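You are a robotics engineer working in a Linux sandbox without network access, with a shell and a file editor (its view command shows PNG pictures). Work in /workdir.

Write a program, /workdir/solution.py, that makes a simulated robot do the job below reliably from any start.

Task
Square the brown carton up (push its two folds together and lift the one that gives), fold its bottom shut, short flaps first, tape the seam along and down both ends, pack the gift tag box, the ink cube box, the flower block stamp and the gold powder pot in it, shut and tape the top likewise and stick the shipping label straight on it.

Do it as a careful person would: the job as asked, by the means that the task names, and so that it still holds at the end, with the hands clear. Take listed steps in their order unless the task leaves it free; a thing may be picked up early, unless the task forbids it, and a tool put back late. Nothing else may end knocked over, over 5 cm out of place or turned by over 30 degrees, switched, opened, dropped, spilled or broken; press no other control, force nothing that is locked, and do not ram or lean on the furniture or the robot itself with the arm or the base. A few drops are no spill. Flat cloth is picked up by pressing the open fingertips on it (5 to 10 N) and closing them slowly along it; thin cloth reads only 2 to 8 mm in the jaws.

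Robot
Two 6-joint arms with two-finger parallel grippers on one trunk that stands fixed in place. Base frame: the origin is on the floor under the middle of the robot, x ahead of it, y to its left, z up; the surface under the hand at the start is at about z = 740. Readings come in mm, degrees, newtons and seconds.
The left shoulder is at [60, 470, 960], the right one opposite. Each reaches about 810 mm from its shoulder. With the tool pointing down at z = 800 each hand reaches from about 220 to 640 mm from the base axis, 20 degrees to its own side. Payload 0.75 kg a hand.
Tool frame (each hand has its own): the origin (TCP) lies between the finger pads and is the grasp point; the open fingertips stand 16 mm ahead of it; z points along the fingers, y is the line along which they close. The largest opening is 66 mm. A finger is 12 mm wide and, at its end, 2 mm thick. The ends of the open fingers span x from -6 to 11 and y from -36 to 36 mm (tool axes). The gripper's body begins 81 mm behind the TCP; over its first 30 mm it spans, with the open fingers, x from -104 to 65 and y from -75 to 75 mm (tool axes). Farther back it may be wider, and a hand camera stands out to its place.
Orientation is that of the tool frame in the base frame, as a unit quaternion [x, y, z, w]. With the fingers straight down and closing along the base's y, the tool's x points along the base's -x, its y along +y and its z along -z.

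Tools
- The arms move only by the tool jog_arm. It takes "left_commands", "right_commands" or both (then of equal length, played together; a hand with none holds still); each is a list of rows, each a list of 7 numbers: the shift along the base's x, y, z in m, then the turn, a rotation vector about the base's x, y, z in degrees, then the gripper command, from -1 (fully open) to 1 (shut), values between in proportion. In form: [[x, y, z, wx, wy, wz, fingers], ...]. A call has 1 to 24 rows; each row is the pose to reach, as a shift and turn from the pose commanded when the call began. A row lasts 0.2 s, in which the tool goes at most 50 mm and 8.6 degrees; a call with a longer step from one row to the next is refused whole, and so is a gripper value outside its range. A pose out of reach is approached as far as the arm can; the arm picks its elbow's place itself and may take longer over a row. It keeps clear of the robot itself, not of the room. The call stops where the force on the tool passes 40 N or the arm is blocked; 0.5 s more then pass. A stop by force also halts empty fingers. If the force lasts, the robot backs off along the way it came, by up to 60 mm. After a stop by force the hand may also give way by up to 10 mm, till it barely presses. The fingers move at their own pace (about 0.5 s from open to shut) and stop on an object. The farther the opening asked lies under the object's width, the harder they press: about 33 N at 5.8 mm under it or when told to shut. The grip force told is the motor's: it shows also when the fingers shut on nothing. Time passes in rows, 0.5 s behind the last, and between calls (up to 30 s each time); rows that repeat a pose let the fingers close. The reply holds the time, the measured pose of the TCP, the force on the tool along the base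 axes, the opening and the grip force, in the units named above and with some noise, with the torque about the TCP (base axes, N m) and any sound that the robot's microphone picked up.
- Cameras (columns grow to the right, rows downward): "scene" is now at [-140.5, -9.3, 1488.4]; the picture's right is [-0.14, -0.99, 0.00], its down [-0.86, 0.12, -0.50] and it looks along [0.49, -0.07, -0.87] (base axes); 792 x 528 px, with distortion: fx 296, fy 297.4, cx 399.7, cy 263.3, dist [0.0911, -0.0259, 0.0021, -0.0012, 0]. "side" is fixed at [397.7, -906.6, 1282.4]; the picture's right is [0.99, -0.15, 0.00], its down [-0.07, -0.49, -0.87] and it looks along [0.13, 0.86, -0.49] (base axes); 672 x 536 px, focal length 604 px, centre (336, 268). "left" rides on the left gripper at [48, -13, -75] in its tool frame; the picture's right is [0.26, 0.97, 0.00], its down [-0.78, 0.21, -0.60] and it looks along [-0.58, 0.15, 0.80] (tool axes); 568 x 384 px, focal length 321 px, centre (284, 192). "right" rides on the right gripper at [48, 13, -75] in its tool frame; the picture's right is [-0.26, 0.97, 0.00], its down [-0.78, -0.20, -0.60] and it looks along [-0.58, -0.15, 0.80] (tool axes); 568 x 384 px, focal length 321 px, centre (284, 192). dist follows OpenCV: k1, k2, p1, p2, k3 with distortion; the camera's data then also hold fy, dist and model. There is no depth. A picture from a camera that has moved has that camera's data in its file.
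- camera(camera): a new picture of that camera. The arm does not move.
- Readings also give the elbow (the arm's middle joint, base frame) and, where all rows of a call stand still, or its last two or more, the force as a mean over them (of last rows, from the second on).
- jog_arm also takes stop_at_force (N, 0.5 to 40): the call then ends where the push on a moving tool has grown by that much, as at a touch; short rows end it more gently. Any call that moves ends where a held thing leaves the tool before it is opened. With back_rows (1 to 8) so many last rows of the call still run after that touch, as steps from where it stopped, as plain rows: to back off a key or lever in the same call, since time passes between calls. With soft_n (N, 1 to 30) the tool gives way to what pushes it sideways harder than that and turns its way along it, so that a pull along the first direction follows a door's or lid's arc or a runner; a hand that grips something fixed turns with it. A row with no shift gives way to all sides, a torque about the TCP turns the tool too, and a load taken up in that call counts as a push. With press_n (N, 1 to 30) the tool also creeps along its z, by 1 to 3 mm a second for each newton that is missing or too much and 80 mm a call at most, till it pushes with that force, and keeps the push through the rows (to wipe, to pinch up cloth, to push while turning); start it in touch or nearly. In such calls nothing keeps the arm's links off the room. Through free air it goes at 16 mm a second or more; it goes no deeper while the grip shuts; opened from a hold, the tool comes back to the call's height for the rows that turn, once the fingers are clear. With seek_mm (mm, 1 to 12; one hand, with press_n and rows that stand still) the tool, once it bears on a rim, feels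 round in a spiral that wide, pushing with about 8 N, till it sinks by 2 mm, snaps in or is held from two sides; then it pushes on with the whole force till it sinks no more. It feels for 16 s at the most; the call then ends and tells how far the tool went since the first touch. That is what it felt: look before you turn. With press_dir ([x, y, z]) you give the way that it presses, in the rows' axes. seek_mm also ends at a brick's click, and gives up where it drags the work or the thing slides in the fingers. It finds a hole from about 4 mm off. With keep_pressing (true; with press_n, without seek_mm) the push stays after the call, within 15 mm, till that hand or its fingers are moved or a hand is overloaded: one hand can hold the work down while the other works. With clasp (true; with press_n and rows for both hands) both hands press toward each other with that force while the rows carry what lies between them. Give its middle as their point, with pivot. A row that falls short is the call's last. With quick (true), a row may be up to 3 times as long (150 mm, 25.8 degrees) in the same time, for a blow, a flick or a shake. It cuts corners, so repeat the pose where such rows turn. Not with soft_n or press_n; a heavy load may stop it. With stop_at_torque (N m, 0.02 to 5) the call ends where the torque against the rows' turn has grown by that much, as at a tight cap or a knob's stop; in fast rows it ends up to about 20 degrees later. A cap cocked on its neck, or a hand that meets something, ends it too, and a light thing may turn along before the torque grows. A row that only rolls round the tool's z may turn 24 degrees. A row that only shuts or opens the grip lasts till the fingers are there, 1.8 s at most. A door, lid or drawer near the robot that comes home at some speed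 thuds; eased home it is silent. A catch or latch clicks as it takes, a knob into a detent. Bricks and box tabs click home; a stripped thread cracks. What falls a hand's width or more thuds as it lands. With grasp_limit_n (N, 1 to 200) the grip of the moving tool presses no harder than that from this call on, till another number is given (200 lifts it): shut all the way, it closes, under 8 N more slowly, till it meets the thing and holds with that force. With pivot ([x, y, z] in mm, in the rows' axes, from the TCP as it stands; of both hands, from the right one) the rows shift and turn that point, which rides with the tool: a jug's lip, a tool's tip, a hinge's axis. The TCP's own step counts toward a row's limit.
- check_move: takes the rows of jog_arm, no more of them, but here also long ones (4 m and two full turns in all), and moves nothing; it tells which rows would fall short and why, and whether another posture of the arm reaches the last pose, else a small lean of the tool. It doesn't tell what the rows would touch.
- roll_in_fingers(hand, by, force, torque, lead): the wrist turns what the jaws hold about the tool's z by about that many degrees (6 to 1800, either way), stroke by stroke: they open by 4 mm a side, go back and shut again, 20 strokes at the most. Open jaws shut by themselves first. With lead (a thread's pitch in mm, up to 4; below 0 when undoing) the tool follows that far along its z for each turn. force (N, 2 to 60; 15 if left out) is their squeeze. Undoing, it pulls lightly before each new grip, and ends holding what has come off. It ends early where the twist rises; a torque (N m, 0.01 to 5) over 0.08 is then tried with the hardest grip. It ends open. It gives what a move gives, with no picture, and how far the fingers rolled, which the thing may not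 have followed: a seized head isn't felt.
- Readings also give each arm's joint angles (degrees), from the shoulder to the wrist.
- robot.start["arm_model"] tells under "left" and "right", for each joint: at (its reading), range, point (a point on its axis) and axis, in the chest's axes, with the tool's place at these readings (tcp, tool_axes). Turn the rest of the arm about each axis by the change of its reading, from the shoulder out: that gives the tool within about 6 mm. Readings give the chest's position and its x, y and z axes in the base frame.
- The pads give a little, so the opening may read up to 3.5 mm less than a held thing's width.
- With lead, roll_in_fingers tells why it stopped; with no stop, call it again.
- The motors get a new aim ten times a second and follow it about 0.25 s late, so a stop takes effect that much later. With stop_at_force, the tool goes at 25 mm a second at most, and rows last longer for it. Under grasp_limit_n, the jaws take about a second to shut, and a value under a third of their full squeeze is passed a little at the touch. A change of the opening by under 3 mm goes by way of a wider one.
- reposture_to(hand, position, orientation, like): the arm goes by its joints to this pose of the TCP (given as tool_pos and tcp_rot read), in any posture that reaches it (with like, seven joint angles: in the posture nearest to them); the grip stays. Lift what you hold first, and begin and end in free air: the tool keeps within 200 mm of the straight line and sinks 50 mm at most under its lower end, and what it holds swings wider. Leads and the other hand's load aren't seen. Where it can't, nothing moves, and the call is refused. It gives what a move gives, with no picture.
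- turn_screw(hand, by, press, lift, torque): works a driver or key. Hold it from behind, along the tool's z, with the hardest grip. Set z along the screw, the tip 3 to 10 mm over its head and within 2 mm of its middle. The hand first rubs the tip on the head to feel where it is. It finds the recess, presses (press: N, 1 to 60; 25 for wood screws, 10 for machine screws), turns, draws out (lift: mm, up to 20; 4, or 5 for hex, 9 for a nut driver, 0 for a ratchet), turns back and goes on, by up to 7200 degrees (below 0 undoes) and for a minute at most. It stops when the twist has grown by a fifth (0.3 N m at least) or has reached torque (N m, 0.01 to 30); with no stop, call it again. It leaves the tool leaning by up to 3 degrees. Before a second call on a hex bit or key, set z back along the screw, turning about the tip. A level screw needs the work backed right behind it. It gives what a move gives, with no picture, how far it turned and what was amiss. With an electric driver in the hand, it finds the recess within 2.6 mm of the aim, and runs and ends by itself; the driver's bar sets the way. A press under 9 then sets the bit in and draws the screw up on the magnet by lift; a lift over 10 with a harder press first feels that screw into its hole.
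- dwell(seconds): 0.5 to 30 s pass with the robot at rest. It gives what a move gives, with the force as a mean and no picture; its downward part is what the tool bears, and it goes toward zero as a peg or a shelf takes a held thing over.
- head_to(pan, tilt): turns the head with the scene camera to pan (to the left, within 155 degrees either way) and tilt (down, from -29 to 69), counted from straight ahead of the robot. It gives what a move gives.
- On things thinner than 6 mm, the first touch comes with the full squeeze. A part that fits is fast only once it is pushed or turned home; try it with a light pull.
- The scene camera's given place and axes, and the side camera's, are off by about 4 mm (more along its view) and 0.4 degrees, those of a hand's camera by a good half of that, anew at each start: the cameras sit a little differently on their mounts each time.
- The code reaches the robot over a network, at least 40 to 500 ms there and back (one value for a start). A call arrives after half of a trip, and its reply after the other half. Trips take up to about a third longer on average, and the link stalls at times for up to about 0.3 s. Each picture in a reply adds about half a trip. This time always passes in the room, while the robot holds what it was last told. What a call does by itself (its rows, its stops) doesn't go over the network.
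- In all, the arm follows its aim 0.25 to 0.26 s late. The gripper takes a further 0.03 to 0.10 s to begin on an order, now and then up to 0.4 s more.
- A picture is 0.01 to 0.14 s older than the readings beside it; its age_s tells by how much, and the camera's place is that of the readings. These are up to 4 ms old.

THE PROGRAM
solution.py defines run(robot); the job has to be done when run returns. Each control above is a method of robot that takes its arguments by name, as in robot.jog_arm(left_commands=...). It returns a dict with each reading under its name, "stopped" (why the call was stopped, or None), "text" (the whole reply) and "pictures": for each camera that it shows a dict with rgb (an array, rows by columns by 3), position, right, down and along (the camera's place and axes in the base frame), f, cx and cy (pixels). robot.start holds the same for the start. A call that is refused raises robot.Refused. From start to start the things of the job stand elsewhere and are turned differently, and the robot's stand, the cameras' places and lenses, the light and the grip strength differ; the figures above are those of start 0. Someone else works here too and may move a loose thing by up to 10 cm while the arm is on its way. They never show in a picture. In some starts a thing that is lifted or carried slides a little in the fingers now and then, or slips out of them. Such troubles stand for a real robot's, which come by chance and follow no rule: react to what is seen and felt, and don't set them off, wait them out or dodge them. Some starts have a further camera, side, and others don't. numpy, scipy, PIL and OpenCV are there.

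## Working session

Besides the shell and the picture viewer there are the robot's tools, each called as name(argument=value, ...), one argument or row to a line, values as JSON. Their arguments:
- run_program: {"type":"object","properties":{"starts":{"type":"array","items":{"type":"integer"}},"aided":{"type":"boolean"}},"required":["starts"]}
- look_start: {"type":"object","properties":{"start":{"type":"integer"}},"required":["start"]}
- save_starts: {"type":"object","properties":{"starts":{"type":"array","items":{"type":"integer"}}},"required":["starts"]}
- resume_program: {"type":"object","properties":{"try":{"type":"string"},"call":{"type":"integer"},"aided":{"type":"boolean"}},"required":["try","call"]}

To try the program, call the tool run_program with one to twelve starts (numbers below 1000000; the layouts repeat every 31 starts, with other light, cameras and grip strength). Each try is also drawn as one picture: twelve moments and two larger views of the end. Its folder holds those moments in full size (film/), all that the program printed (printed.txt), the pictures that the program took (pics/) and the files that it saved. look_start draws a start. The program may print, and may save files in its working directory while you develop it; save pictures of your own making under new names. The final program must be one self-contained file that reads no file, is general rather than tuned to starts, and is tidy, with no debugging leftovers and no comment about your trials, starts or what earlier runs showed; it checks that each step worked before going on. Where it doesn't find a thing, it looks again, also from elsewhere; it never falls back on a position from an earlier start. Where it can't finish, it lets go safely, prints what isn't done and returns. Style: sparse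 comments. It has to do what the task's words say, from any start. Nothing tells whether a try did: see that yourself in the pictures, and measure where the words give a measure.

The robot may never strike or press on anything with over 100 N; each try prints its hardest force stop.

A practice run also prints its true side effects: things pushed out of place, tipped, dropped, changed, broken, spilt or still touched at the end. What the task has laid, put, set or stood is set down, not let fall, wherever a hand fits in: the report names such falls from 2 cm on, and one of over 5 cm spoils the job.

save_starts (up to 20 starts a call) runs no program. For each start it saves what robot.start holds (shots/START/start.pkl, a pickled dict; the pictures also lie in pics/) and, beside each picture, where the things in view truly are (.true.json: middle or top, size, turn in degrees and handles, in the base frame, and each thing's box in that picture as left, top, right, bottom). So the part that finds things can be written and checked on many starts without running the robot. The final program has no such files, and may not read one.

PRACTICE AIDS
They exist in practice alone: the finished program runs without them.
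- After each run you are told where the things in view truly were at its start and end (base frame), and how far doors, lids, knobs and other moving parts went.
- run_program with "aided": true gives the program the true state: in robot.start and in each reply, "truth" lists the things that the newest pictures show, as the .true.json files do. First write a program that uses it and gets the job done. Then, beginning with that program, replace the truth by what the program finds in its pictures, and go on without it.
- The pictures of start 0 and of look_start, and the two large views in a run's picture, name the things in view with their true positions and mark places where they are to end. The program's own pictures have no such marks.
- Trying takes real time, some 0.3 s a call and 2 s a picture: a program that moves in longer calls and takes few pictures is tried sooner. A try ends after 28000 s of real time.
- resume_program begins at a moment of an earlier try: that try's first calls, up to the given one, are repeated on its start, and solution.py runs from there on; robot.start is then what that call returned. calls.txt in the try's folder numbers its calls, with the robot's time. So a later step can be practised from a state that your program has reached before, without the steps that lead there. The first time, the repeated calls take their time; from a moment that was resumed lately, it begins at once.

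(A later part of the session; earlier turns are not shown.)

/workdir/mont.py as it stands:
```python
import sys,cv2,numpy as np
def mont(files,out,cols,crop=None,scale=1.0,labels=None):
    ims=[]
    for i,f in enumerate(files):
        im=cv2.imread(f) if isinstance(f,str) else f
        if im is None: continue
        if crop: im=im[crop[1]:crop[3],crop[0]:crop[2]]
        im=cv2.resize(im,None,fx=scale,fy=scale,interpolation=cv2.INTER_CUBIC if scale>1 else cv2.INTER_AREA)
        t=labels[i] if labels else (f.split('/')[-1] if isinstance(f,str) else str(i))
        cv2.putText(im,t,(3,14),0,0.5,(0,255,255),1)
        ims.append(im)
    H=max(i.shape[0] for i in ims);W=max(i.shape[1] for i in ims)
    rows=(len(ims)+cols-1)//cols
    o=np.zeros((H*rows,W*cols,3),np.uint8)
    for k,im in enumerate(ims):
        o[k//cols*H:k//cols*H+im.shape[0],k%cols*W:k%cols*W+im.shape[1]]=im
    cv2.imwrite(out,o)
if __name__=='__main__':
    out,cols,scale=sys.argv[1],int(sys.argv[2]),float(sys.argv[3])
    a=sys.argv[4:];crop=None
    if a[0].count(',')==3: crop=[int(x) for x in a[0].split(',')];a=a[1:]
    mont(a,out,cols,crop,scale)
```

```bash
cd /workdir; cat src/d_match.py src/e_carton.py src/f_things.py
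```

```text
# ---------------------------------------------------------------- fitting wire models to pictures

DIRECTIONS = 12


def wire(*corners, step=9.0):
    """Short pieces of line along a run of corners, as pairs of points."""
    pieces = []
    for a, b in zip(np.array(corners, float), np.array(corners[1:], float)):
        count = max(1, round(np.linalg.norm(b - a) / step))
        middles = a + (b - a) * ((np.arange(count) + 0.5) / count)[:, None]
        pieces.append(np.stack([middles, middles + unit(b - a)], 1))
    return np.concatenate(pieces)


def rectangle(x, y, z, step=9.0):
    return wire((-x, -y, z), (x, -y, z), (x, y, z), (-x, y, z), (-x, -y, z), step=step)


def circle(x, y, z, radius):
    return wire(*[(x + radius * cos(a), y + radius * sin(a), z) for a in range(0, 361, 15)], step=99)


def hidden(P, eye, blocks):
    """Whether a block stands between the points and the eye."""
    out = np.zeros(P.shape[:-1], bool)
    for pose, half in blocks:
        start = pose.local(P)
        ray = pose.local(eye) - start + 1e-6
        ray /= np.linalg.norm(ray, axis=-1, keepdims=True)
        a, b = (half - 1.5 - start) / ray, (1.5 - half - start) / ray
        out |= np.maximum(np.minimum(a, b).max(-1), 5) < np.maximum(a, b).min(-1)
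    return out


class Edges:
    """How far each pixel round a place is from an edge of each direction; NaN where an arm is in the way."""

    def __init__(self, view, middle, radius, near):
        self.view = view
        depth = max(view.pose.local(middle)[2], 60)
        self.zoom = 2 if view.focal[0] / depth < 0.7 else 1
        span = radius * view.focal[0] / depth * 1.3
        size = np.array(view.rgb.shape[1::-1])
        self.corner = np.clip(view.project(middle) - span, 0, size - 16).astype(int)
        (x0, y0), (x1, y1) = self.corner, np.clip(view.project(middle) + span, self.corner + 16, size).astype(int)

        def part(image):
            return cv2.resize(image[y0:y1, x0:x1].astype(np.float32), None, fx=self.zoom, fy=self.zoom,
                              interpolation=cv2.INTER_CUBIC)

        colour = np.clip(part(view.smooth), 0, None)
        light = cv2.GaussianBlur(np.log(colour + 80), (0, 0), 1.1)
        dx, dy = (cv2.Sobel(light, -1, *order) * self.zoom * 180 for order in ((1, 0), (0, 1)))
        edge = cv2.Canny(dx.astype(np.int16), dy.astype(np.int16), 22, 33, L2gradient=True) > 0
        strong = np.hypot(dx, dy).max(2) > 60
        angle = np.degrees(np.arctan2(2 * (dx * dy).sum(2), (dx * dx - dy * dy).sum(2))) / 2
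        grey = (colour.max(2) < 95) & (colour.max(2) < 1.22 * colour.min(2) + 3)
        arm = cv2.morphologyEx(grey.astype(np.uint8), cv2.MORPH_OPEN, disc(3 * self.zoom + 1))
        arm = cv2.dilate(arm, disc(4 * self.zoom + 1)) > 0
        arm &= near != "white"
        if near is not None:
            edge &= cv2.dilate((part(view.colour(near)) > 0.5).astype(np.uint8), disc(2 * self.zoom + 3)) > 0
        maps = [[cv2.distanceTransform((~(chosen & ~arm & (np.abs(wrap(angle - k * 180 / DIRECTIONS, 180)) < 15)))
                                       .astype(np.uint8), cv2.DIST_L2, 3) for k in range(DIRECTIONS)]
                for chosen in (edge & strong, edge)]
        self.maps = np.where(arm[..., None], np.nan, np.moveaxis(maps, 0, -1))
        self.maps[:, [0, -1]] = self.maps[:, :, [0, -1]] = np.nan

    def pixels(self, P):
        return (self.view.project(P) - self.corner + 0.5) * self.zoom

    def misses(self, pieces, shifts, plane):
        """For each shift of the pieces in a plane, their distances in mm to edges that run as they do."""
        P = pieces[:, 0]
        uv = self.pixels(P)
        run = self.pixels(pieces[:, 1]) - uv
        direction = np.round(np.arctan2(run[:, 0], -run[:, 1]) * DIRECTIONS / np.pi).astype(int) % DIRECTIONS
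        slope = np.array([self.pixels(P + 8 * e) - self.pixels(P - 8 * e) for e in plane.T[:2]], np.float32) / 16
        height, width = self.maps.shape[1:3]
        u = np.clip(uv[:, 0].astype(np.float32) + shifts @ slope[..., 0], 0, width - 1).astype(np.int32)
        v = np.clip(uv[:, 1].astype(np.float32) + shifts @ slope[..., 1], 0, height - 1).astype(np.int32)
        scale = np.maximum(self.view.pose.local(P)[:, 2], 30) / self.view.focal[0] / self.zoom
        return self.maps[direction, v, u] * scale.astype(np.float32)[:, None]


class Part:
    """A piece of a model in one or more shapes, each with its wires' weights and its cost."""

    def __init__(self, shapes, weights=1.0, costs=0.0, blocks=()):
        self.shapes, self.blocks = np.array(shapes), blocks
        self.weights = np.broadcast_to(weights, self.shapes.shape[:2])
        self.costs = np.broadcast_to(costs, len(self.shapes))


def match(edges, pose, parts, reach, swing, plane=WORLD.R):
    """Slides and turns a model in a plane till it lies on the edges.

    Returns its pose, each part's shape, the share of the wires in sight that are matched, and their number."""
    step, start = max(reach / 10, 2.5), pose
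    radius = max(np.linalg.norm(part.shapes, axis=-1).max() for part in parts) * 0.7
    while True:
        tolerance = 1.2 * step + 2.2
        offsets = np.arange(-(reach // step), reach // step + 1) * step
        shifts = np.array([(x, y) for x in offsets for y in offsets if np.hypot(x, y) <= reach * 1.15], np.float32)
        turn_step = np.degrees(step / radius) * 1.2
        best = None
        seen = [[part.weights * ~hidden(part.shapes[:, :, 0], pose.local(e.view.pose.p), part.blocks)
                 for part in parts] for e in edges]
        for angle in np.arange(-(swing // turn_step), swing // turn_step + 1) * turn_step:
            trial = Pose(pose.p, plane @ rz(angle) @ plane.T @ pose.R)
            total = -np.linalg.norm(shifts + (pose.p - start.p) @ plane[:, :2], axis=1) * 0.01
            choices = []
            for i, part in enumerate(parts):
                hits, count = np.zeros((2, len(shifts), len(part.shapes)))
                for e, weights in zip(edges, seen):
                    which = np.nonzero(weights[i])
                    miss = e.misses(trial(part.shapes[which]), shifts, plane)
                    spread = (np.eye(len(part.shapes))[which[0]] * weights[i][which][:, None]).astype(np.float32)
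                    near = np.fmax(1 - (miss / tolerance) ** 2, 0)
                    hits += np.maximum(near[..., 0], near[..., 1] * 0.6) @ spread
                    count += (miss[..., 0] >= 0) @ spread
                score = hits - 0.3 * count - part.costs
                total = total + score.max(1)
                choices.append((score.argmax(1), hits, count))
            k = total.argmax()
            if best is None or total[k] > best[0]:
                best = (total[k], trial + plane[:, :2] @ shifts[k], [c[k] for c, _, _ in choices],
                        sum(h[k, c[k]] for c, h, _ in choices), sum(n[k, c[k]] for c, _, n in choices))
        _, pose, shapes, hits, count = best
        if step < 1:
            return pose, shapes, hits / (count + 1), count
        reach, swing, step = 1.6 * step, 1.6 * turn_step, step / 2.6


def search(view, z, pattern, yaws, near, reach):
    """The best place at height z for a pattern: regions, each with the colour it has or, with "not", lacks."""
    offsets = np.arange(-(reach // 3) - 60, reach // 3 + 61) * 3.0
    points = grid(Pose((near[0], near[1], z), np.eye(3)), offsets, offsets)
    X, Y = np.meshgrid(*[np.arange(-180, 181, 3.0)] * 2, indexing="ij")
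    within = np.hypot(*np.meshgrid(offsets, offsets)) <= reach
    maps, best = {}, (-1, None)
    for yaw in yaws:
        score = within * 1.0
        for colour, region in pattern(X * cos(yaw) + Y * sin(yaw), Y * cos(yaw) - X * sin(yaw)):
            if colour not in maps:
                maps[colour] = np.nan_to_num(view.sample(view.colour(colour), points))
            rim = 60 - np.abs(np.argwhere(region) - 60).max()
            kernel = (region / region.sum())[rim:121 - rim, rim:121 - rim]
            score = score * np.clip(cv2.filter2D(maps[colour], -1, kernel), 0, 1)
        i, j = np.unravel_index(score.argmax(), score.shape)
        if score[i, j] > best[0]:
            best = (score[i, j], Pose(points[i, j], rz(yaw)))
    return best


# ---------------------------------------------------------------- the carton's shape

LENGTH, WIDTH, CARD, FLAP = 105.0, 75.0, 3.5, 75.0
SHORT, LONG = ((1, 0), (-1, 0)), ((0, 1), (0, -1))


def hinge_of(n):
    """Half the box's size along the wall's normal n, the hinge's height and half the flap's width."""
    return (LENGTH, 42.0, WIDTH - 3) if n[0] else (WIDTH, 46.0, LENGTH - 3)


class Carton:
    """The squared carton. Its frame has x along the seam and z towards the end being worked on."""

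    def __init__(self, pose):
        self.pose = pose
        self.flaps = {(n, end): 0.0 for n in SHORT + LONG for end in (1, -1)}

    @staticmethod
    def hinge(n, angle, end=1):
        """A flap's frame on its hinge: x runs out along the flap, z out of its outer face."""
        half, height, _ = hinge_of(n)
        out, up = vec(*n, 0), EZ * end
        along, normal = up * cos(angle) - out * sin(angle), out * cos(angle) + up * sin(angle)
        return Pose(out * half + up * height, np.column_stack([along, np.cross(normal, along), normal]))

    def flap(self, n, angle):
        return self.pose @ self.hinge(n, angle)

    def plates(self):
        walls = {n: block(self.hinge(n, 0), (-2 * hinge_of(n)[1], -hinge_of(n)[2] - 5, 0),
                          (0, hinge_of(n)[2] + 5, CARD)) for n in SHORT + LONG}
        flaps = {(n, end): block(self.hinge(n, angle, end), (0, -hinge_of(n)[2], 0), (FLAP, hinge_of(n)[2], CARD))
                 for (n, end), angle in self.flaps.items()}
        return {**walls, **flaps}

    def blocks(self):
        return [(self.pose @ pose, half) for pose, half in self.plates().values()]

    def fit(self, views, reach, swing, loose):
        """Fits the pose and, within loose degrees, the flaps at the worked end. Returns the fitted copy."""
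        plates = self.plates()
        x, y, z = LENGTH + CARD - 1, WIDTH + CARD - 1, CARD / 2
        corners = np.concatenate([wire((a, b, -44), (a, b, 44)) for a in (-x, x) for b in (-y, y)])
        parts, angles = [Part([corners], blocks=plates.values())], {}
        for (n, end), angle in self.flaps.items():
            half = hinge_of(n)[2]
            rim, fold = wire((0, half, z), (FLAP, half, z), (FLAP, -half, z), (0, -half, z)), wire((0, half, z), (0, -half, z))
            off = np.arange(-(loose // 3), loose // 3 + 1) * 3.0 if end > 0 else np.zeros(1)
            angles[n, end] = angle + off
            weights = [np.r_[np.ones(len(rim)), np.full(len(fold), min(1, abs(a) / 40))] for a in angle + off]
            parts.append(Part([self.hinge(n, a, end)(np.r_[rim, fold]) for a in angle + off], weights,
                              3 * (off / (loose + 1)) ** 2, [b for key, b in plates.items() if key != (n, end)]))
        edges = [Edges(v, self.pose.p, 190 + reach, "brown") for v in views]
        pose, shapes, quality, count = match(edges, self.pose, parts, reach, swing)
        fitted = Carton(pose)
        fitted.flaps = {key: angles[key][k] for key, k in zip(self.flaps, shapes[1:])}
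        return fitted, quality, count


# ---------------------------------------------------------------- the other things

def inside(X, Y, x, y):
    return (np.abs(X) <= x) & (np.abs(Y) <= y)


def band(X, Y, x, y, low, high):
    """The strip from low to high mm outside a rectangle."""
    return inside(X, Y, x + high, y + high) & ~inside(X, Y, x + low, y + low)


def ring(X, Y, low, high):
    return (np.hypot(X, Y) >= low) & (np.hypot(X, Y) <= high)


class Thing:
    """A loose thing. Its frame is level at height z; its pattern lies top above that."""

    name, z, top, yaws, swing, near_colour, pose = "", TABLE, 0.0, range(0, 180, 10), 12, None, None

    def blocks(self):
        return [(self.pose @ pose, half) for pose, half in self.solids()]

    def refine(self, views, pose, reach, swing, plane=WORLD.R):
        """The fitted pose, and the share of the outline that the pictures bear out."""
        wires = self.wires()
        edges = [Edges(v, pose.p, np.abs(wires).max() + 25 + reach, self.near_colour) for v in views]
        pose, _, quality, count = match(edges, pose, [Part([wires], blocks=self.solids())], reach, swing, plane)
        return pose, quality * min(1, count / (0.4 * len(wires)))

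    def guesses(self, view, near, reach):
        score, pose = search(view, self.z + self.top, self.pattern, self.yaws, near, reach)
        return [(pose - EZ * self.top, 8, self.swing)] if score > 0.05 else []

    def find(self, views, near, reach):
        """Looks for the thing within reach of a place and takes its pose, if it is there."""
        guesses = [guess for view in views for guess in self.guesses(view, near, reach)]
        if self.pose is not None:
            guesses.insert(0, (self.pose, 12, min(self.swing, 10)))
        fits = [self.refine(views, *guess) for guess in guesses]
        pose, quality = max(fits, key=lambda fit: fit[1], default=(None, 0))
        if quality > 0.45:
            self.pose = pose
        return quality > 0.45


class Good(Thing):
    """Something to pack; it stands on the order board."""

    z = TABLE + 8

    def __init__(self, name, size, colour):
        self.name, self.size, self.colour, self.top = name, vec(*size), colour, size[2]
        self.round = size[0] == size[1]
        if self.round or colour == "dark":
            self.yaws, self.swing = [0], 0 if self.round else 90

    def solids(self):
        x, y, z = self.size / 2
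        return [block(WORLD, (-x, -y, 0), (x, y, 2 * z))]

    def pattern(self, X, Y):
        x, y, _ = self.size / 2
        if self.round:
            return [("white", ring(X, Y, 0, x - 4)), ("not white or teal or purple", ring(X, Y, x + 4, x + 14))] * 2
        if self.colour == "dark":
            return [("not light", ring(X, Y, 4, 12))] * 2 + [("brown or white", inside(X, Y, x, y))] + [
                ("light", ring(X - 19 * cos(a), Y - 19 * sin(a), 0, 3.5)) for a in range(0, 360, 45)]
        return [("white", inside(X, Y, x - 9, y - 8)), (self.colour, band(X, Y, x, y, -5, 1)),
                ("not white", band(X, Y, x, y, 2, 11)), ("white or " + self.colour, inside(X, Y, x, y))]

    def wires(self):
        x, y, z = self.size / 2
        if self.round:
            return circle(0, 0, 2 * z, x)
        return np.concatenate([rectangle(x, y, 2 * z, 5), rectangle(x, y, 0, 14)]
                              + [wire((a, b, 0), (a, b, 2 * z)) for a in (-x, x) for b in (-y, y)])


class Gun(Thing):
    """The tape gun, lying on its side: x runs from the handle's middle towards the roller."""

    name, z, top, yaws = "tape gun", TABLE + 29, 24.0, range(0, 360, 10)
    ROLL, ROLLER = vec(130.5, 25, 0), vec(231, -32, 0)
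    BALLS = np.array([(x, 0, 0, 19) for x in range(-50, 70, 22)]
                     + [(128 + 27 * cos(a), 25 + 27 * sin(a), 0, 30) for a in range(0, 360, 45)]
                     + [(185, 0, 0, 26), (205, -24, -12, 15), (205, -24, 12, 15)]
                     + [(230, -37, z, 12) for z in (-14, 0, 14)], float)

    def solids(self):
        roll = [block(Pose(self.ROLL, rz(a)), (-53, -22, -29), (53, 22, 24)) for a in range(0, 180, 45)]
        return roll + [block(WORLD, (-60, -11, -29), (72, 11, 15)), block(WORLD, (170, -50, -29), (245, 10, 24))]

    def pattern(self, X, Y):
        x, y, _ = self.ROLL
        return [("teal", ring(X - x, Y - y, 0, 28)), ("brown", ring(X - x, Y - y, 41, 52)),
                ("teal", inside(X - 5, Y, 58, 10))]

    def wires(self):
        x, y, _ = self.ROLL
        return np.concatenate([circle(x, y, 25, 55), circle(x, y, 25, 38), rectangle(65, 11, 15, 7) + EX * 5.5])


class Label(Thing):
    """The shipping label on its feeder: x runs from its free end into the feeder."""

    name, z, near_colour, yaws = "shipping label", TABLE + 75, "white", range(0, 360, 10)
    HALF = (57, 38)

    def solids(self):
        return [block(WORLD, (-33, -60, -75), (85, 60, 0))]

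    def pattern(self, X, Y):
        rim = band(X, Y, *self.HALF, 5, 17)
        return [("white", inside(X, Y, *self.HALF)), ("white", band(X, Y, *self.HALF, -7, 0)), ("not white", rim),
                ("not brown", rim & (X > -30)), ("dark", rim & (X > -30))]

    def wires(self):
        return rectangle(*self.HALF, 0, 5)


class Flat(Thing):
    """The carton before it is squared, in the frame of its front wall, which lies underneath."""

    name = "carton"
    MIDDLE, HALF = Pose((75, 0, 0), np.eye(3)), (180, 121)

    def __init__(self, mat):
        self.mat, self.angle = mat, 2.0

    def solids(self):
        return [block(WORLD, (-105, -121, 0), (105 + 150 * cos(self.angle), 121, 4 + 150 * sin(self.angle)))]

    @staticmethod
    def outline(angle):
        """The upper two walls with their flaps, when the short walls have risen by angle."""
        fold = vec(-105, 0, 5) + vec(cos(angle), 0, sin(angle)) * 150
        slope = vec(cos(angle), 0, sin(angle))
        run = [(-slope * 150, 0), (-slope * 150, 117), (-slope * 3, 117), (-slope * 3, 44), (EX * 3, 44), (EX * 3, 121),
               (EX * 210, 121), (EX * 210, 0)]
        return np.concatenate([wire(*[fold + p + EY * s * y for p, y in run], step=9.1) for s in (1, -1)])

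    def find(self, views, near=None, reach=None):
        """It is what covers the mat; the slots between the upper flaps tell its ends apart."""
        starts = [] if self.pose is None else [self.pose]
        xs = np.arange(-400, 401, 4.0)
        X, Y = np.meshgrid(xs, xs, indexing="ij")
        points = grid(self.mat + EZ * 5, xs, xs)
        cover = np.nan_to_num(views[0].sample(views[0].brown - 2 * views[0].green, points)) * inside(X, Y, *(MAT - 4))
        best = (0.35, [])
        for yaw in range(0, 180, 3):
            kernel = inside(X * cos(yaw) + Y * sin(yaw), Y * cos(yaw) - X * sin(yaw), *self.HALF)[45:-45, 45:-45]
            score = cv2.filter2D(cover, -1, kernel / kernel.sum(), borderType=cv2.BORDER_CONSTANT)
            i, j = np.unravel_index(score.argmax(), score.shape)
            if score[i, j] > best[0]:
                best = (score[i, j], [Pose(points[i, j] - EZ * 5, self.mat.R @ rz(yaw + k)) @ self.MIDDLE.inv()
                                      for k in (0, 180)])
        angles = np.arange(1.0, 60, 1.5) if self.angle > 5 else np.array([self.angle])
        lower = np.concatenate([wire((-105, s * 121, 2), (102, s * 121, 2)) for s in (1, -1)])
        parts = [Part([self.outline(a) for a in angles])]
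        if self.angle > 5:
            parts.append(Part([lower], blocks=self.solids()))
        fits = []
        for start in starts + best[1]:
            edges = [Edges(view, start(self.MIDDLE.p), 270, "brown") for view in views]
            pose, shapes, quality, count = match(edges, start, parts, *((30, 8) if self.angle > 5 else (10, 4)))
            fits.append(((quality - 0.3) * count, quality, pose, angles[shapes[0]]))
        _, quality, pose, angle = max(fits, key=lambda fit: fit[0], default=(0, 0, None, 0))
        self.fits = [round(f[0]) for f in fits]
        if quality > 0.42:
            self.pose, self.angle = pose, angle
        return quality > 0.42


def the_goods():
    return [Good("ink cube box", (104, 38, 26), "purple"), Good("gift tag box", (84, 52, 30), "teal"),
            Good("flower block stamp", (62, 42, 27), "dark"), Good("gold powder pot", (48, 48, 41), "white")]


# ---------------------------------------------------------------- finding things

def furniture(rig, view):
    """Blocks for the robot's own stand, the instruction sheet and the trays."""
    room = [block(WORLD, (-300, -700, 600), (175, 700, 835))]
    room += [block(Pose(SHOULDER[h], rz(a)), (-85, -35, -130), (85, 35, 40)) for h in HANDS for a in range(0, 180, 45)]
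    beyond = grid(rig.mat, np.arange(190, 450, 4.0), np.arange(-500, 500, 4.0))
    for pixels in blobs(view.sample(view.colour("white"), beyond) > 0.5, 1200)[:1]:
        P = rig.mat.local(beyond[tuple(pixels.T)])
        foot = P[P[:, 0] < P[:, 0].min() + 70]
        x, (low, high) = foot[:, 0].min() - 5, np.percentile(foot[:, 1], (0, 100))
        room += [block(rig.mat, (x + back, low, 0), (x + 220, high, z)) for back, z in ((0, 60), (30, 140), (70, 300))]
    around = grid(rig.mat + EZ * 45, np.arange(-200, 500, 4.0), np.arange(-720, 720, 4.0))
    cloth = cv2.morphologyEx((view.sample(view.colour("teal or purple"), around) > 0.5).astype(np.uint8),
                             cv2.MORPH_OPEN, disc(9))
    for pixels in blobs(cloth, 700):
        P = rig.mat.local(around[tuple(pixels.T)])
        room.append(block(rig.mat, (*P.min(0)[:2] - 25, 0), (*P.max(0)[:2] + 20, 70)))
    return room


def outlooks(rig, hand, spot):
    """Pictures of a place: by the scene camera, by a hand's camera from above, and with the head turned."""
    yield [rig.look("scene")]
    for pitch, yaw in ((85, 0), (65, 30), (65, -30)):
        pose = survey_pose(hand, spot, SIDE[hand] * heading(spot - SHOULDER[hand]) + yaw, pitch, 0, 360)
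        if rig[hand].cargo is None and ease(rig, hand, [pose], without=(), touching=()) > 0.5:
            travel(rig, hand, pose, grip=OPEN)
            yield [rig.look(hand)]
    park(rig, hand)
    rig.call("head_to", pan=float(heading(spot - vec(-140, 0, 0))), tilt=50)
    view = rig.look("scene")
    rig.call("head_to", pan=2, tilt=50)
    yield [view]


def seek(rig, hand, thing, near, reach):
    found = any(thing.find(views, near, reach) for views in outlooks(rig, hand, near))
    require(found, f"the {thing.name} was not found")


def survey(rig):
    """Calibrates on the mat and finds everything on the table."""
    calibrate(rig)
    view = rig.look("scene")
    rig.things = {"table": [block(rig.mat, (-MAT[0] - 35, -1200, -140), (900, 1200, 0))], "room": furniture(rig, view)}
    goods = the_goods()
    for thing in [Flat(rig.mat), Gun(), Label()] + goods:
        hand = "left" if thing in goods or thing.name == "carton" else "right"
        near = rig.mat.p if thing.name == "carton" else rig.mat(20, -SIDE[hand] * 370, 0)
        if not thing.find([view], near, 360):
            seek(rig, hand, thing, near, 360)
        rig.things[thing.name] = thing
    rig.things["board"] = [block(Pose(good.pose.p, goods[0].pose.R), (-72, -42, -8), (72, 42, 0)) for good in goods]


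def close_in(rig, hand, thing, plan, grip, margin=20.0):
    """Brings a hand before a thing and looks whether that is still there.

    plan gives the hand's poses in the thing's frame, the waiting pose first. Returns them in the room's."""
    for _ in range(4):
        before, poses = thing.pose, plan()
        travel(rig, hand, *[before @ pose for pose in poses], grip=grip, margin=margin)
        rig.settle(hand, within=1.5)
        if not thing.find([rig.look(hand), rig.look("scene")], before.p, 130):
            park(rig, hand)
            seek(rig, hand, thing, before.p, 200)
        elif isinstance(thing, Good) and abs(wrap(thing.pose.yaw - before.yaw)) > 90:
            thing.pose = thing.pose @ Pose(NOTHING, rz(180))
        far, angle = before.apart(thing.pose)
        if far < 12 and angle < 10 and rig[hand].target.apart(before @ poses[0])[0] < 5:
            return [thing.pose @ pose for pose in poses]
    raise Failed(f"the {thing.name} did not stay where it was")


def track(rig, loose=0, reach=25, shapes=()):
    """Fits the carton, or the likeliest of other shapes that it may have taken, to new pictures."""
    box = rig.things["carton"]
    views = [rig.look("scene")]
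    fits = [box.fit(views, reach, reach / 2, loose)]
    if fits[0][1] < 0.47:
        views += [rig.look(hand) for hand in HANDS]
        fits = [shape.fit(views, wide, wide / 2.5, loose) for shape in (box, *shapes) for wide in (reach, 60, 120)]
    fitted, quality, count = max(fits, key=lambda fit: (fit[1] - 0.3) * fit[2])
    require(quality > 0.36 and count > 60, "the carton is not as it should be")
    box.pose, box.flaps = fitted.pose, fitted.flaps
    return box
```

```bash
cd /workdir; cat dev/devtools.py dev/dry.py last.sh; for f in f6 f7 f8 f9 f10; do echo "## $f"; cat dev/$f.py; done
```

```text
# ---- development only
import pickle, json, time, base64, traceback
np.set_printoptions(precision=1, suppress=True, linewidth=170)
_T0 = time.time()
class DEV: calls=0; t=0; truth={}; n=0; robot=None
def log(*a):
    with open('log.txt', 'a') as f: print(f'[{DEV.calls} {DEV.t:.0f}s]', *a, file=f)
_call = Rig.call
def _dcall(self, name, **args):
    try: r = _call(self, name, **args)
    except Exception as e:
        log('REFUSED', name, e); raise
    if name != 'check_move': DEV.calls += 1
    DEV.t = r.get('t', DEV.t)
    if r.get('truth') is not None: DEV.truth = {t['name'].replace('brown carton ', ''): t for t in r['truth']}
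    if name != 'camera':
        for l in r['text'].split('\n'):
            k = l.split(':')[0]
            if not (k.startswith(('left_', 'right_', 'chest', 'head pan')) or k == 't' or 'joints allow' in k): log('  text:', l[:260])
    return r
Rig.call = _dcall
_look = Rig.look
def _dlook(self, name):
    if DRY: return
    v = _look(self, name); w = copy.copy(v); del w.smooth, w.green, w.brown
    d = dict(w.__dict__); d['pose'] = (v.pose.p, v.pose.R); d.pop('on_tool', None); d['truth'] = DEV.truth
    d['arms'] = {h: (self[h].pose.p, self[h].pose.R, self[h].width, self[h].q) for h in HANDS}
    if self.mat is not None: d['mat'] = (self.mat.p, self.mat.R)
    pickle.dump(d, open(f'v{DEV.calls:03d}_{name}.pkl', 'wb')); cv2.imwrite(f'v{DEV.calls:03d}_{name}.jpg', v.rgb[:, :, ::-1], [1, 92])
    return v
Rig.look = _dlook
def side(rig):
    try: p = rig.call('camera', camera='side')['pictures']['side']
    except Exception: return
    cv2.imwrite(f'v{DEV.calls:03d}_side.jpg', p['rgb'][:, :, ::-1], [1, 92])
def st(rig, h):
    a = rig[h]; return f"{h[0]} p{a.pose.p} err{a.pose.p-a.target.p} {turn_of(a.pose.R@a.target.R.T)} F{a.force} w{a.width}"
def tr(*names):
    out = []
    for n, t in DEV.truth.items():
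        if names and not any(k in n for k in names): continue
        out.append(f"{n}={t['now']:.0f}" if 'now' in t else f"{n}@{t.get('centre', t.get('top'))} y{t.get('yaw')} t{t.get('tilt')}")
    return '; '.join(out)
def enc(o):
    if isinstance(o, np.ndarray): return {'__a': o.tolist()}
    if isinstance(o, (np.floating, np.integer, np.bool_)): return o.item()
    if isinstance(o, dict): return {'__d': [[k, enc(v)] for k, v in o.items()]}
    if isinstance(o, tuple): return {'__t': [enc(v) for v in o]}
    if isinstance(o, list): return [enc(v) for v in o]
    if o is DEV.robot: return {'__r': 0}
    if isinstance(o, View): return None
    if hasattr(o, '__dict__'): return {'__o': type(o).__name__, 'v': enc(o.__dict__)}
    return o
def tup(k): return tuple(map(tup,k)) if isinstance(k,list) else k
def dec(o):
    if isinstance(o, list): return [dec(v) for v in o]
    if not isinstance(o, dict): return o
    if '__a' in o: return np.array(o['__a'])
    if '__d' in o: return {tup(k): dec(v) for k, v in o['__d']}
    if '__t' in o: return tuple(dec(v) for v in o['__t'])
    if '__r' in o: return DEV.robot
    x = object.__new__(globals()[o['__o']]); x.__dict__.update(dec(o['v']))
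    if o['__o']=='Arm': x.__dict__.setdefault('push',NOTHING); x.__dict__.setdefault('contact',TIP); x.__dict__.setdefault('cargo',None)
    if o['__o']=='Rig': x.__dict__.setdefault('things',{})
    return x
def ckpt(name, state):
    json.dump({'calls': DEV.calls, 't': DEV.t, 'state': enc(state)}, open(f'ck_{name}.json', 'w')); log('CKPT', name, 'real', round(time.time() - _T0))
def restore(robot):
    DEV.robot = robot
    if RESUME is None: return None
    r = json.loads(RESUME); DEV.calls, DEV.t = r['calls'], r['t']; S=dec(r['state'])
    if 'box' in S and 'rig' in S: S['rig'].things['carton']=S['box']
    return S
def tip(p,R): return Pose(vec(*p)-R@vec(2.5,0,16),R)
ROLLER_=vec(231,-32,0)
def gunpose(roller,az,e):
    R=rz(az)@ry(e)@rx(90); return Pose(vec(*roller)-R@ROLLER_,R)
def gun(): return str([(n,t.get('centre'),t.get('yaw'),t.get('tilt'),t.get('handles'),t.get('size')) for n,t in DEV.truth.items() if 'tape' in n])
def truegun():
    t=DEV.truth['teal tape gun']; return vec(*t['handles'][0]),vec(*t['centre']),t['yaw'],t['tilt']
def tipf(p,R,f=0): return Pose(vec(*p)-R@vec(2.5,34*f,16),R)
def er(rig,h):
    a=rig[h]; return f"{h[0]}e{a.pose.p-a.target.p} F{np.round(a.force).astype(int)}"
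def angs():
    T=DEV.truth; g=lambda n: f"{T[n]['now']:.0f}" if n in T else '?'
    c=T.get('brown carton')
    return f"th{g('left wall')} B[{' '.join(g(k+' bottom flap') for k in ('left','right','front','back'))}] T[{' '.join(g(k+' top flap') for k in ('left','right','front','back'))}] "+(f"{[int(v) for v in c['centre']]} y{c['yaw']:.0f} t{c['tilt']}" if c else '')
def shot(rig,tag=''):
    side(rig); log(tag,angs(),'|',er(rig,'left'),er(rig,'right'))
REC=[]
_upd=Arm.update
def _dupd(self,r):
    _upd(self,r); self.torque=np.array(r[self.hand+'_ft_torque'],float)
Arm.update=_dupd
def rec(rig):
    for h in HANDS:
        a=rig[h]; qc=inverse(h,a.command,a.q_read); qr=inverse(h,a.read,a.q_read)
        if qc is not None and qr is not None: REC.append((h,qc,qr,a.force,a.torque))
    pickle.dump(REC,open('rec.pkl','wb'))
def best(h,*poses):
    out=[]
    for q0 in postures(h,poses[0]):
        q=q0; m=room(q)
        for a,b in zip(poses,poses[1:]):
            for t in np.linspace(0,1,7)[1:]:
                ps=postures(h,a.towards(b,t))
                if not ps: m=-99; break
                n=min(ps,key=lambda x:np.abs(x-q).sum()); m=min(m,room(n),40-np.abs(n-q).max()); q=n
        out.append((m,q0))
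    m,q=max(out,key=lambda o:o[0]); log('best',h,round(m),q); return q
def angs():
    T=DEV.truth; g=lambda n: f"{T[n]['now']:.0f}" if n in T else '?'
    c=T.get('brown carton'); th=[T[n]['now'] for n in ('left wall','right wall') if n in T]+[180-T[n]['now'] for n in ('back wall',) if n in T]
    return f"th{round(th[0]) if th else '?'} B[{' '.join(g(k+' bottom flap') for k in ('left','right','front','back'))}] T[{' '.join(g(k+' top flap') for k in ('left','right','front','back'))}] "+(f"{[int(v) for v in c['centre']]} y{c['yaw']:.0f} t{c['tilt']}" if c else '')
def shot2(rig,tag=''):
    rig.look('scene'); T=DEV.truth; side(rig); DEV.truth={**T,**DEV.truth}; log(tag,angs(),'|',er(rig,'left'),er(rig,'right'))
def truebox():
    """box frame from truth of the walls' flaps (Z towards the bottom)"""
    T=DEV.truth; P=[];Q=[]
    for n,q in (('brown carton',(0,-76.7,0)),('back wall',(0,76.7,0)),('left wall',(-106.7,0,0)),('right wall',(106.7,0,0))):
        if n in T: P.append(T[n]['centre']); Q.append(q)
    for e,s in (('bottom',1),('top',-1)):
        for n,q in (('front',(0,-75,46*s)),('back',(0,75,46*s)),('left',(-105,0,42*s)),('right',(105,0,42*s))):
            if f'{n} {e} flap' in T: P.append(T[f'{n} {e} flap']['pivot']); Q.append(q)
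    P,Q=np.array(P,float),np.array(Q,float); u,_,v=np.linalg.svd((P-P.mean(0)).T@(Q-Q.mean(0))); R=u@np.diag([1,1,np.linalg.det(u@v)])@v
    return Pose(P.mean(0)-R@Q.mean(0),R)
def shot2(rig,tag=''):
    rig.look('scene'); T=DEV.truth; side(rig); DEV.truth={**T,**DEV.truth}; B=truebox()
    log(tag,angs().split('] [')[0],'box',B.p,f'y{B.yaw:.0f}',np.round(B.R[:,2],2).tolist(),'|',er(rig,'left'),er(rig,'right')); return B
def flap(U,n,a,r,s=0,d=5.5):
    """point on the outside of the flap with outward normal n (box axes, U upright)"""
    n=vec(*n,0); half,h=(105,42) if n[0] else (75,46)
    return U(n*half+EZ*h+(EZ*cos(a)-n*sin(a))*r+(n*cos(a)+EZ*sin(a))*d+np.cross(EZ,n)*s)
def upright(B): return Pose(B.p,rz(B.yaw))
def furnish(rig,gun=(479,-268,-7),feeder=(474,-449,-112),board=(412,348,177)):
    T=rig.things; m=rig.mat
    T['table']=[block(WORLD,(m.p[0]-215,-1200,600),(1400,1200,TABLE))]; T['platform']=[block(WORLD,(-300,-700,600),(175,700,835))]
    g=Pose((gun[0],gun[1],TABLE),rz(gun[2])); g=Pose(g(-93.5,-17.5,0),g.R)
    T['gun']=[block(g,(-65,-12,0),(70,12,45)),block(g,(70,-30,0),(180,80,58)),block(g,(180,-50,0),(243,0,56))]
    T['feeder']=[block(Pose((*feeder[:2],TABLE),rz(feeder[2])),(-60,-90,0),(60,60,76))]
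    T['goods']=[block(Pose((*board[:2],TABLE),rz(board[2])),(-70,-145,0),(70,145,8)),block(Pose((*board[:2],TABLE),rz(board[2])),(-55,-135,0),(55,135,49))]
    T['sheet']=[block(m,(215,-200,0),(420,200,60)),block(m,(270,-200,0),(420,200,140)),block(m,(325,-200,0),(420,200,230))]
NAMES={(1,0):'right',(-1,0):'left',(0,1):'back',(0,-1):'front'}
def see(rig,box,tag='',pic=True):
    """carton belief from truth (box.flip: top end is up)"""
    if DRY: return
    rig.look('scene'); T=DEV.truth
    if pic: side(rig); DEV.truth={**T,**DEV.truth}
    B=truebox(); flip=getattr(box,'flip',None)
    box.pose=B if flip is None else Pose(B.p,B.R@flip)
    for (n,end) in box.flaps:
        m=vec(*n,end) if flip is None else flip@vec(*n,end); k=f"{NAMES[round(m[0]),round(m[1])]} {'bottom' if m[2]>0 else 'top'} flap"
        if k in DEV.truth: box.flaps[n,end]=DEV.truth[k]['now']
    log(tag,angs().split('] [')[0],'box',box.pose.p,f'y{box.pose.yaw:.0f}',np.round(box.pose.R[:,2],2).tolist(),'|',er(rig,'left'),er(rig,'right'))
DRY=False
def edge_grip(box,n,end,angle,p=20,r=52,deep=12):
    F=box.flap(n,angle); inward=-end*box.pose.R[:,0]
    z=inward*cos(p)-F.R[:,0]*sin(p); y=np.cross(z,-F.R[:,0]*cos(p)-inward*sin(p))
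    return Pose(F(r,0,CARD/2)-inward*(102-deep),frame(z,y))
GUN_BALLS=np.array([(x,0,0,19) for x in range(-50,70,22)]+[(125+27*cos(a),25+27*sin(a),0,30) for a in range(0,360,45)]+[(185,0,0,26),(205,-24,-12,15),(205,-24,12,15)]+[(230,-37,z,12) for z in (-14,0,14)],float)
def gunerr(rig,hold,tag=''):
    """true gun against belief, in the believed gun frame"""
    if DRY: return
    side(rig)
    if 'teal tape gun' not in DEV.truth: rig.look('scene')
    t=DEV.truth.get('teal tape gun')
    if not t: log(tag,'no gun'); return
    g=rig['right'].pose@hold.inv(); h=g.local(t['handles'][0]); c=g.local(t['centre']); d=c-h
    log(tag,'handle',h,'droop',round(np.degrees(np.arctan2(d[2],d[0])),1),'swing',round(heading(d)-10.6,1),'w',rig['right'].width,angs().split('] T')[0],er(rig,'left'),er(rig,'right'))
def takegun(rig,S,X=52,dz=4,pitch=0,gun=(479,-268,-7)):
    R=rig['right']; G=Pose((*gun[:2],769),rz(gun[2])); G=Pose(G(-93.5,-17.5,0),G.R); hold=Pose((X,0,dz),ry(-pitch)@aim(180,90)); P=G@hold
    rig.go('right',P.ahead(-40),grip=opening(44)); rig.settle('right'); rig.go('right',P,speed=10); rig.jaws('right',SHUT,4)
    hold=S['hold']=G.inv()@R.pose; R.load=(0.4,hold.inv()(110,10,0)); R.cargo=np.c_[hold.inv()(GUN_BALLS[:,:3]),GUN_BALLS[:,3]]; rig.things.pop('gun',None)
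    return G,hold
def roll(rig,hold,U,tag='',pic=True):
    """believed and true roller place in the box frame (z from the top face)"""
    if DRY: return
    if pic: side(rig)
    g=rig['right'].pose@hold.inv(); p=U.local(g(ROLLER_))-EZ*49.5; t=DEV.truth.get('teal tape gun'); q=None
    if t and pic:
        h,c=vec(*t['handles'][0]),vec(*t['centre']); d=g.R.T@(c-h); Rg=g.R@ry(-np.degrees(np.arctan2(d[2],d[0])))@rz(heading(d)-10.6); q=U.local(c+Rg@(ROLLER_-vec(93.5,17.5,0)))-EZ*49.5
    b=DEV.truth.get('brown carton')
    log(tag,'roller',p,'true',q,'box',None if not b else U.local(b['centre'])+vec(0,76.7,0),angs().split('] T')[0][5:],'w',rig['right'].width,'F',np.round(U.R.T@rig['right'].force),np.round(rig['left'].force))
# dry run of solution.py: perfect robot, reports reach errors and clearances
import sys,os,tempfile
src=open('/workdir/solution.py').read(); os.chdir(tempfile.mkdtemp()); G={}; exec(compile(src,'solution.py','exec'),G); globals().update({k:v for k,v in G.items() if not k.startswith('__')})
G['DRY']=True; G['log']=lambda *a: print(*a); G['side']=lambda rig: None; G['ckpt']=lambda n,s: print('CKPT',n)
def where():
    f=sys._getframe(2); out=[]
    while f:
        if f.f_code.co_filename=='solution.py' and f.f_code.co_name not in ('move','go','jaws','settle','travel','play'): out.append(f'{f.f_code.co_name}:{f.f_lineno}')
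        f=f.f_back
    return out[0] if out else '?'
def put(a,q,grip): a.goal=q; a.grip=grip; a.q_read=q-a.offset-FLEX*weight_torque(a.hand,q,a.load); a.read=forward(a.hand,a.q_read); a.width=33*(1-grip)
def play(self,tracks,hold,**o):
    w=where(); worst={}; lim={h:(99,99,0) for h in tracks}
    for i in range(len(next(iter(tracks.values())))):
        for h in tracks:
            q=tracks[h][i][0]; lim[h]=(min(lim[h][0],room(q)),min(lim[h][1],abs(q[4])),max(lim[h][2],np.abs(q-self[h].goal).max())); put(self[h],q,tracks[h][i][1]); self[h].push=tracks[h][i][2]
        for h in tracks:
            s=Space(self,h)
            for n,g,gb in zip(s.names,s.gaps(self[h].goal),s.gaps(self[h].goal,FINGER_BALLS)):
                if n=='carton': g=gb
                worst[h[0],n]=min(worst.get((h[0],n),999),g)
    bad=[f'{h}:{n} {g:.0f}' for (h,n),g in worst.items() if g<12]+[f'{h[0]}:room {l[0]:.0f} q4 {l[1]:.0f} step {l[2]:.0f}' for h,l in lim.items() if l[0]<5 or l[1]<8 or l[2]>20]
    if bad: print(' ',w,'; '.join(bad))
def swing(self,hand,pose,near=None):
    q=self.solve(hand,pose,near); a=self[hand]; q0=a.goal; print(' ',where(),'swing',hand,q0.round(),q.round())
    for t in np.linspace(0,1,12): put(a,q0+(q-q0)*t,a.grip)
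Rig.play=play; Rig.swing=swing; Rig.call=lambda self,name,**k: {'stopped':None}
t=time.time(); G['run'](None); print('dry ok',round(time.time()-t,1),'s')
#!/bin/bash
# last.sh [cols scale crop] : log and side montage of newest run
D=$(ls -d /workdir/runs/* | tail -1); echo $D $(date +%T); cut -c1-${W:-260} $D/log.txt; tail -4 $D/printed.txt 2>/dev/null
rm -f /workdir/v/a.png; F=$(ls $D/v*_${CAM:-side}.jpg 2>/dev/null); [ -n "$F" ] && python3 /workdir/mont.py /workdir/v/a.png ${1:-4} ${2:-0.8} $3 $F
## f6
def run(robot):
    S=restore(robot); rig=S['rig']; F=S['F']
    pin=lambda y,z: F@tipf((28,y,z),aim(85,50,90))
    def cr(a,push,pitch=75,low=0,s=0,y=-85):
        return F@tipf((105+s+147*cos(a)-push,y,3+150*sin(a)-low),aim(180,pitch,90),-1)
    rig.swing('left',pin(-140,60)); rig.swing('right',cr(0,-14)+EZ*90)
    rig.move({'left':(pin(-140,7.5),SHUT),'right':cr(0,-14)},speed=15); rig.settle(*HANDS,within=1)
    rig.go('left',pin(-112,7.5),speed=6)
    rig.go('left',pin(-112,4),push=-EZ*12,speed=4); shot(rig)
    u=-F.R[:,0]*6
    rig.go('right',cr(0,0),push=u,speed=4); shot(rig)
    for a in (10,20,30,45):
        rig.go('right',cr(a,0),push=u,speed=8); shot(rig,a)
        if DEV.truth['left wall']['now']<4: return
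    ckpt('pin',S)
    rig.go('right',cr(25,2),cr(14,-4),cr(14,-20),cr(14,-20)+EZ*80,speed=12); shot(rig)
    rig.go('left',pin(-125,10),pin(-160,60)); shot(rig); rig.look('scene'); log(tr('brown','wall'))
    ckpt('free',S)
## f7
def run(robot):
    S=restore(robot); rig=S['rig']; F=Pose((487,77,740),rz(-85))
    pin=lambda y,z: F@tipf((55,y,z),aim(80,42,90))
    def cr(a,push=0,pitch=75,low=0,y=-15):
        return F@tipf((105+150*cos(a)-push+3*sin(a),y,-2+150*sin(a)-low),aim(180,pitch,90),-1)
    rig.move({'left':pin(-135,12),'right':cr(14,-12)+EZ*30},{'left':pin(-102,11),'right':cr(14,-12)},speed=15)
    rig.go('left',pin(-102,5),push=-EZ*12,speed=4); shot(rig)
    u=-F.R[:,0]
    rig.go('right',cr(14),push=u*6,speed=4)
    rig.go('right',cr(30),cr(45,0,72),push=u*5,speed=12); shot(rig)
    rig.go('right',cr(60,0,68,4),cr(75,0,64,10),cr(90,0,60,18),push=u*4,speed=12); shot(rig)
    rig.go('right',cr(90,0,60,34),push=u*3-EZ*10,speed=5); shot(rig)
    ckpt('sq',S)
    h=vec(-105,-42,80)
    at=lambda a,r,yaw,d=3: F@tipf(h+vec(r*sin(a)-d*cos(a),-r*cos(a)-d*sin(a),0),aim(yaw,15,0))
    rig.go('left',pin(-102,20),pin(-170,70)); shot(rig)
    rig.swing('left',at(-60,110,45)+EZ*20); rig.go('left',at(-25,58,45),speed=20); shot(rig)
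    ckpt('ready',S)
    for a,y in ((15,45),(45,50),(70,60),(90,68),(105,75)):
        rig.go('left',at(a,58,y),speed=10); shot(rig,a)
    ckpt('in',S)
    rig.go('left',at(105,58,75).ahead(-90),speed=15); shot(rig)
    rig.call('dwell',seconds=5); shot(rig)
## f8
def run(robot):
    S=restore(robot); rig=S['rig']; F=Pose((488,81,740),rz(-83))
    pin=lambda y,z: F@tipf((55,y,z),aim(80,42,90))
    h=vec(-105,-42,85)
    at=lambda a,r,yaw,p,d=3: F@tipf(h+vec(r*sin(a)-d*cos(a),-r*cos(a)-d*sin(a),0),aim(yaw,p,0))
    rig.go('left',pin(-102,20),pin(-170,70),pin(-190,120)+vec(0,150,60))
    P=[at(-25,58,25,25),at(15,58,30,22),at(45,58,40,18),at(70,58,50,15),at(90,58,60,15),at(108,58,72,15)]
    up=P[0]+vec(-40,50,120)
    rig.swing('left',up,best('left',up,*P)); rig.go('left',P[0],speed=20); shot2(rig)
    ckpt('ready',S)
    for p in P[1:]:
        rig.go('left',p,speed=10); shot2(rig)
    ckpt('in',S)
    rig.go('left',P[-1].ahead(-90),speed=15); shot2(rig)
    rig.call('dwell',seconds=5); shot2(rig)
## f9
def run(robot):
    S=restore(robot); rig=S['rig']; F=Pose((488,81,740),rz(-83))
    h=vec(-105,-42,85)
    at=lambda a,r,yaw,p,d=3: F@tipf(h+vec(r*sin(a)-d*cos(a),-r*cos(a)-d*sin(a),0),aim(yaw,p,0))
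    rig.go('left',at(118,58,78,12),speed=10); shot2(rig)
    R=rig['right'].target
    rig.go('right',R+EZ*14,speed=4); shot2(rig)
    rig.go('right',R+F.R@vec(20,0,25),R+F.R@vec(60,0,80),speed=8); shot2(rig)
    rig.go('left',at(118,58,78,12).ahead(-25),speed=5); shot2(rig)
    rig.go('left',at(118,58,78,12).ahead(-110),speed=15); shot2(rig)
    rig.call('dwell',seconds=20); shot2(rig)
    ckpt('lock',S)
## f10
def run(robot):
    S=restore(robot); rig=S['rig']
    rig.go('right',rig['right'].target+vec(0,-100,40)); rig.swing('right',rest_pose('right'))
    B=shot2(rig); B=Pose((*B.p[:2],818.5),rz(B.yaw)@rx(90))
    B1=Pose((470,20,861),rz(-90))
    opts=[]
    for s in (1,-1):
        G=Pose((-5,76.7,108),frame((sin(45),0,-cos(45)),(0,s,0)))
        path=[B+EZ*25]+[Pose(B.p+(B1.p-B.p)*t+EZ*z,B.towards(B1,t).R) for t,z in ((.25,55),(.5,62),(.75,48),(1,22))]+[B1+EZ*2]
        P=[(B@G).ahead(-70),B@G]+[b@G for b in path]; q=best('left',*P); opts.append((np.abs(q-rig['left'].q).sum(),G,P,q))
    _,G,P,q=min(opts,key=lambda o:o[0])
    rig.go('left',rig['left'].target+vec(-20,30,70),grip=OPEN); rig.swing('left',P[0],q); rig.go('left',P[1],speed=15); rig.jaws('left',SHUT); shot2(rig)
    rig['left'].load=(0.1,vec(0,0,80))
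    rig.go('left',P[2]); shot2(rig)
    rig.go('left',*P[3:5],speed=20); shot2(rig)
    rig.go('left',*P[5:7],speed=20); shot2(rig)
    rig.go('left',P[7],speed=6); shot2(rig); rig['left'].load=None
    rig.jaws('left',OPEN); shot2(rig)
    rig.go('left',P[7].ahead(-50),P[7].ahead(-50)+vec(-40,120,20)); shot2(rig)
    ckpt('up',S)
```

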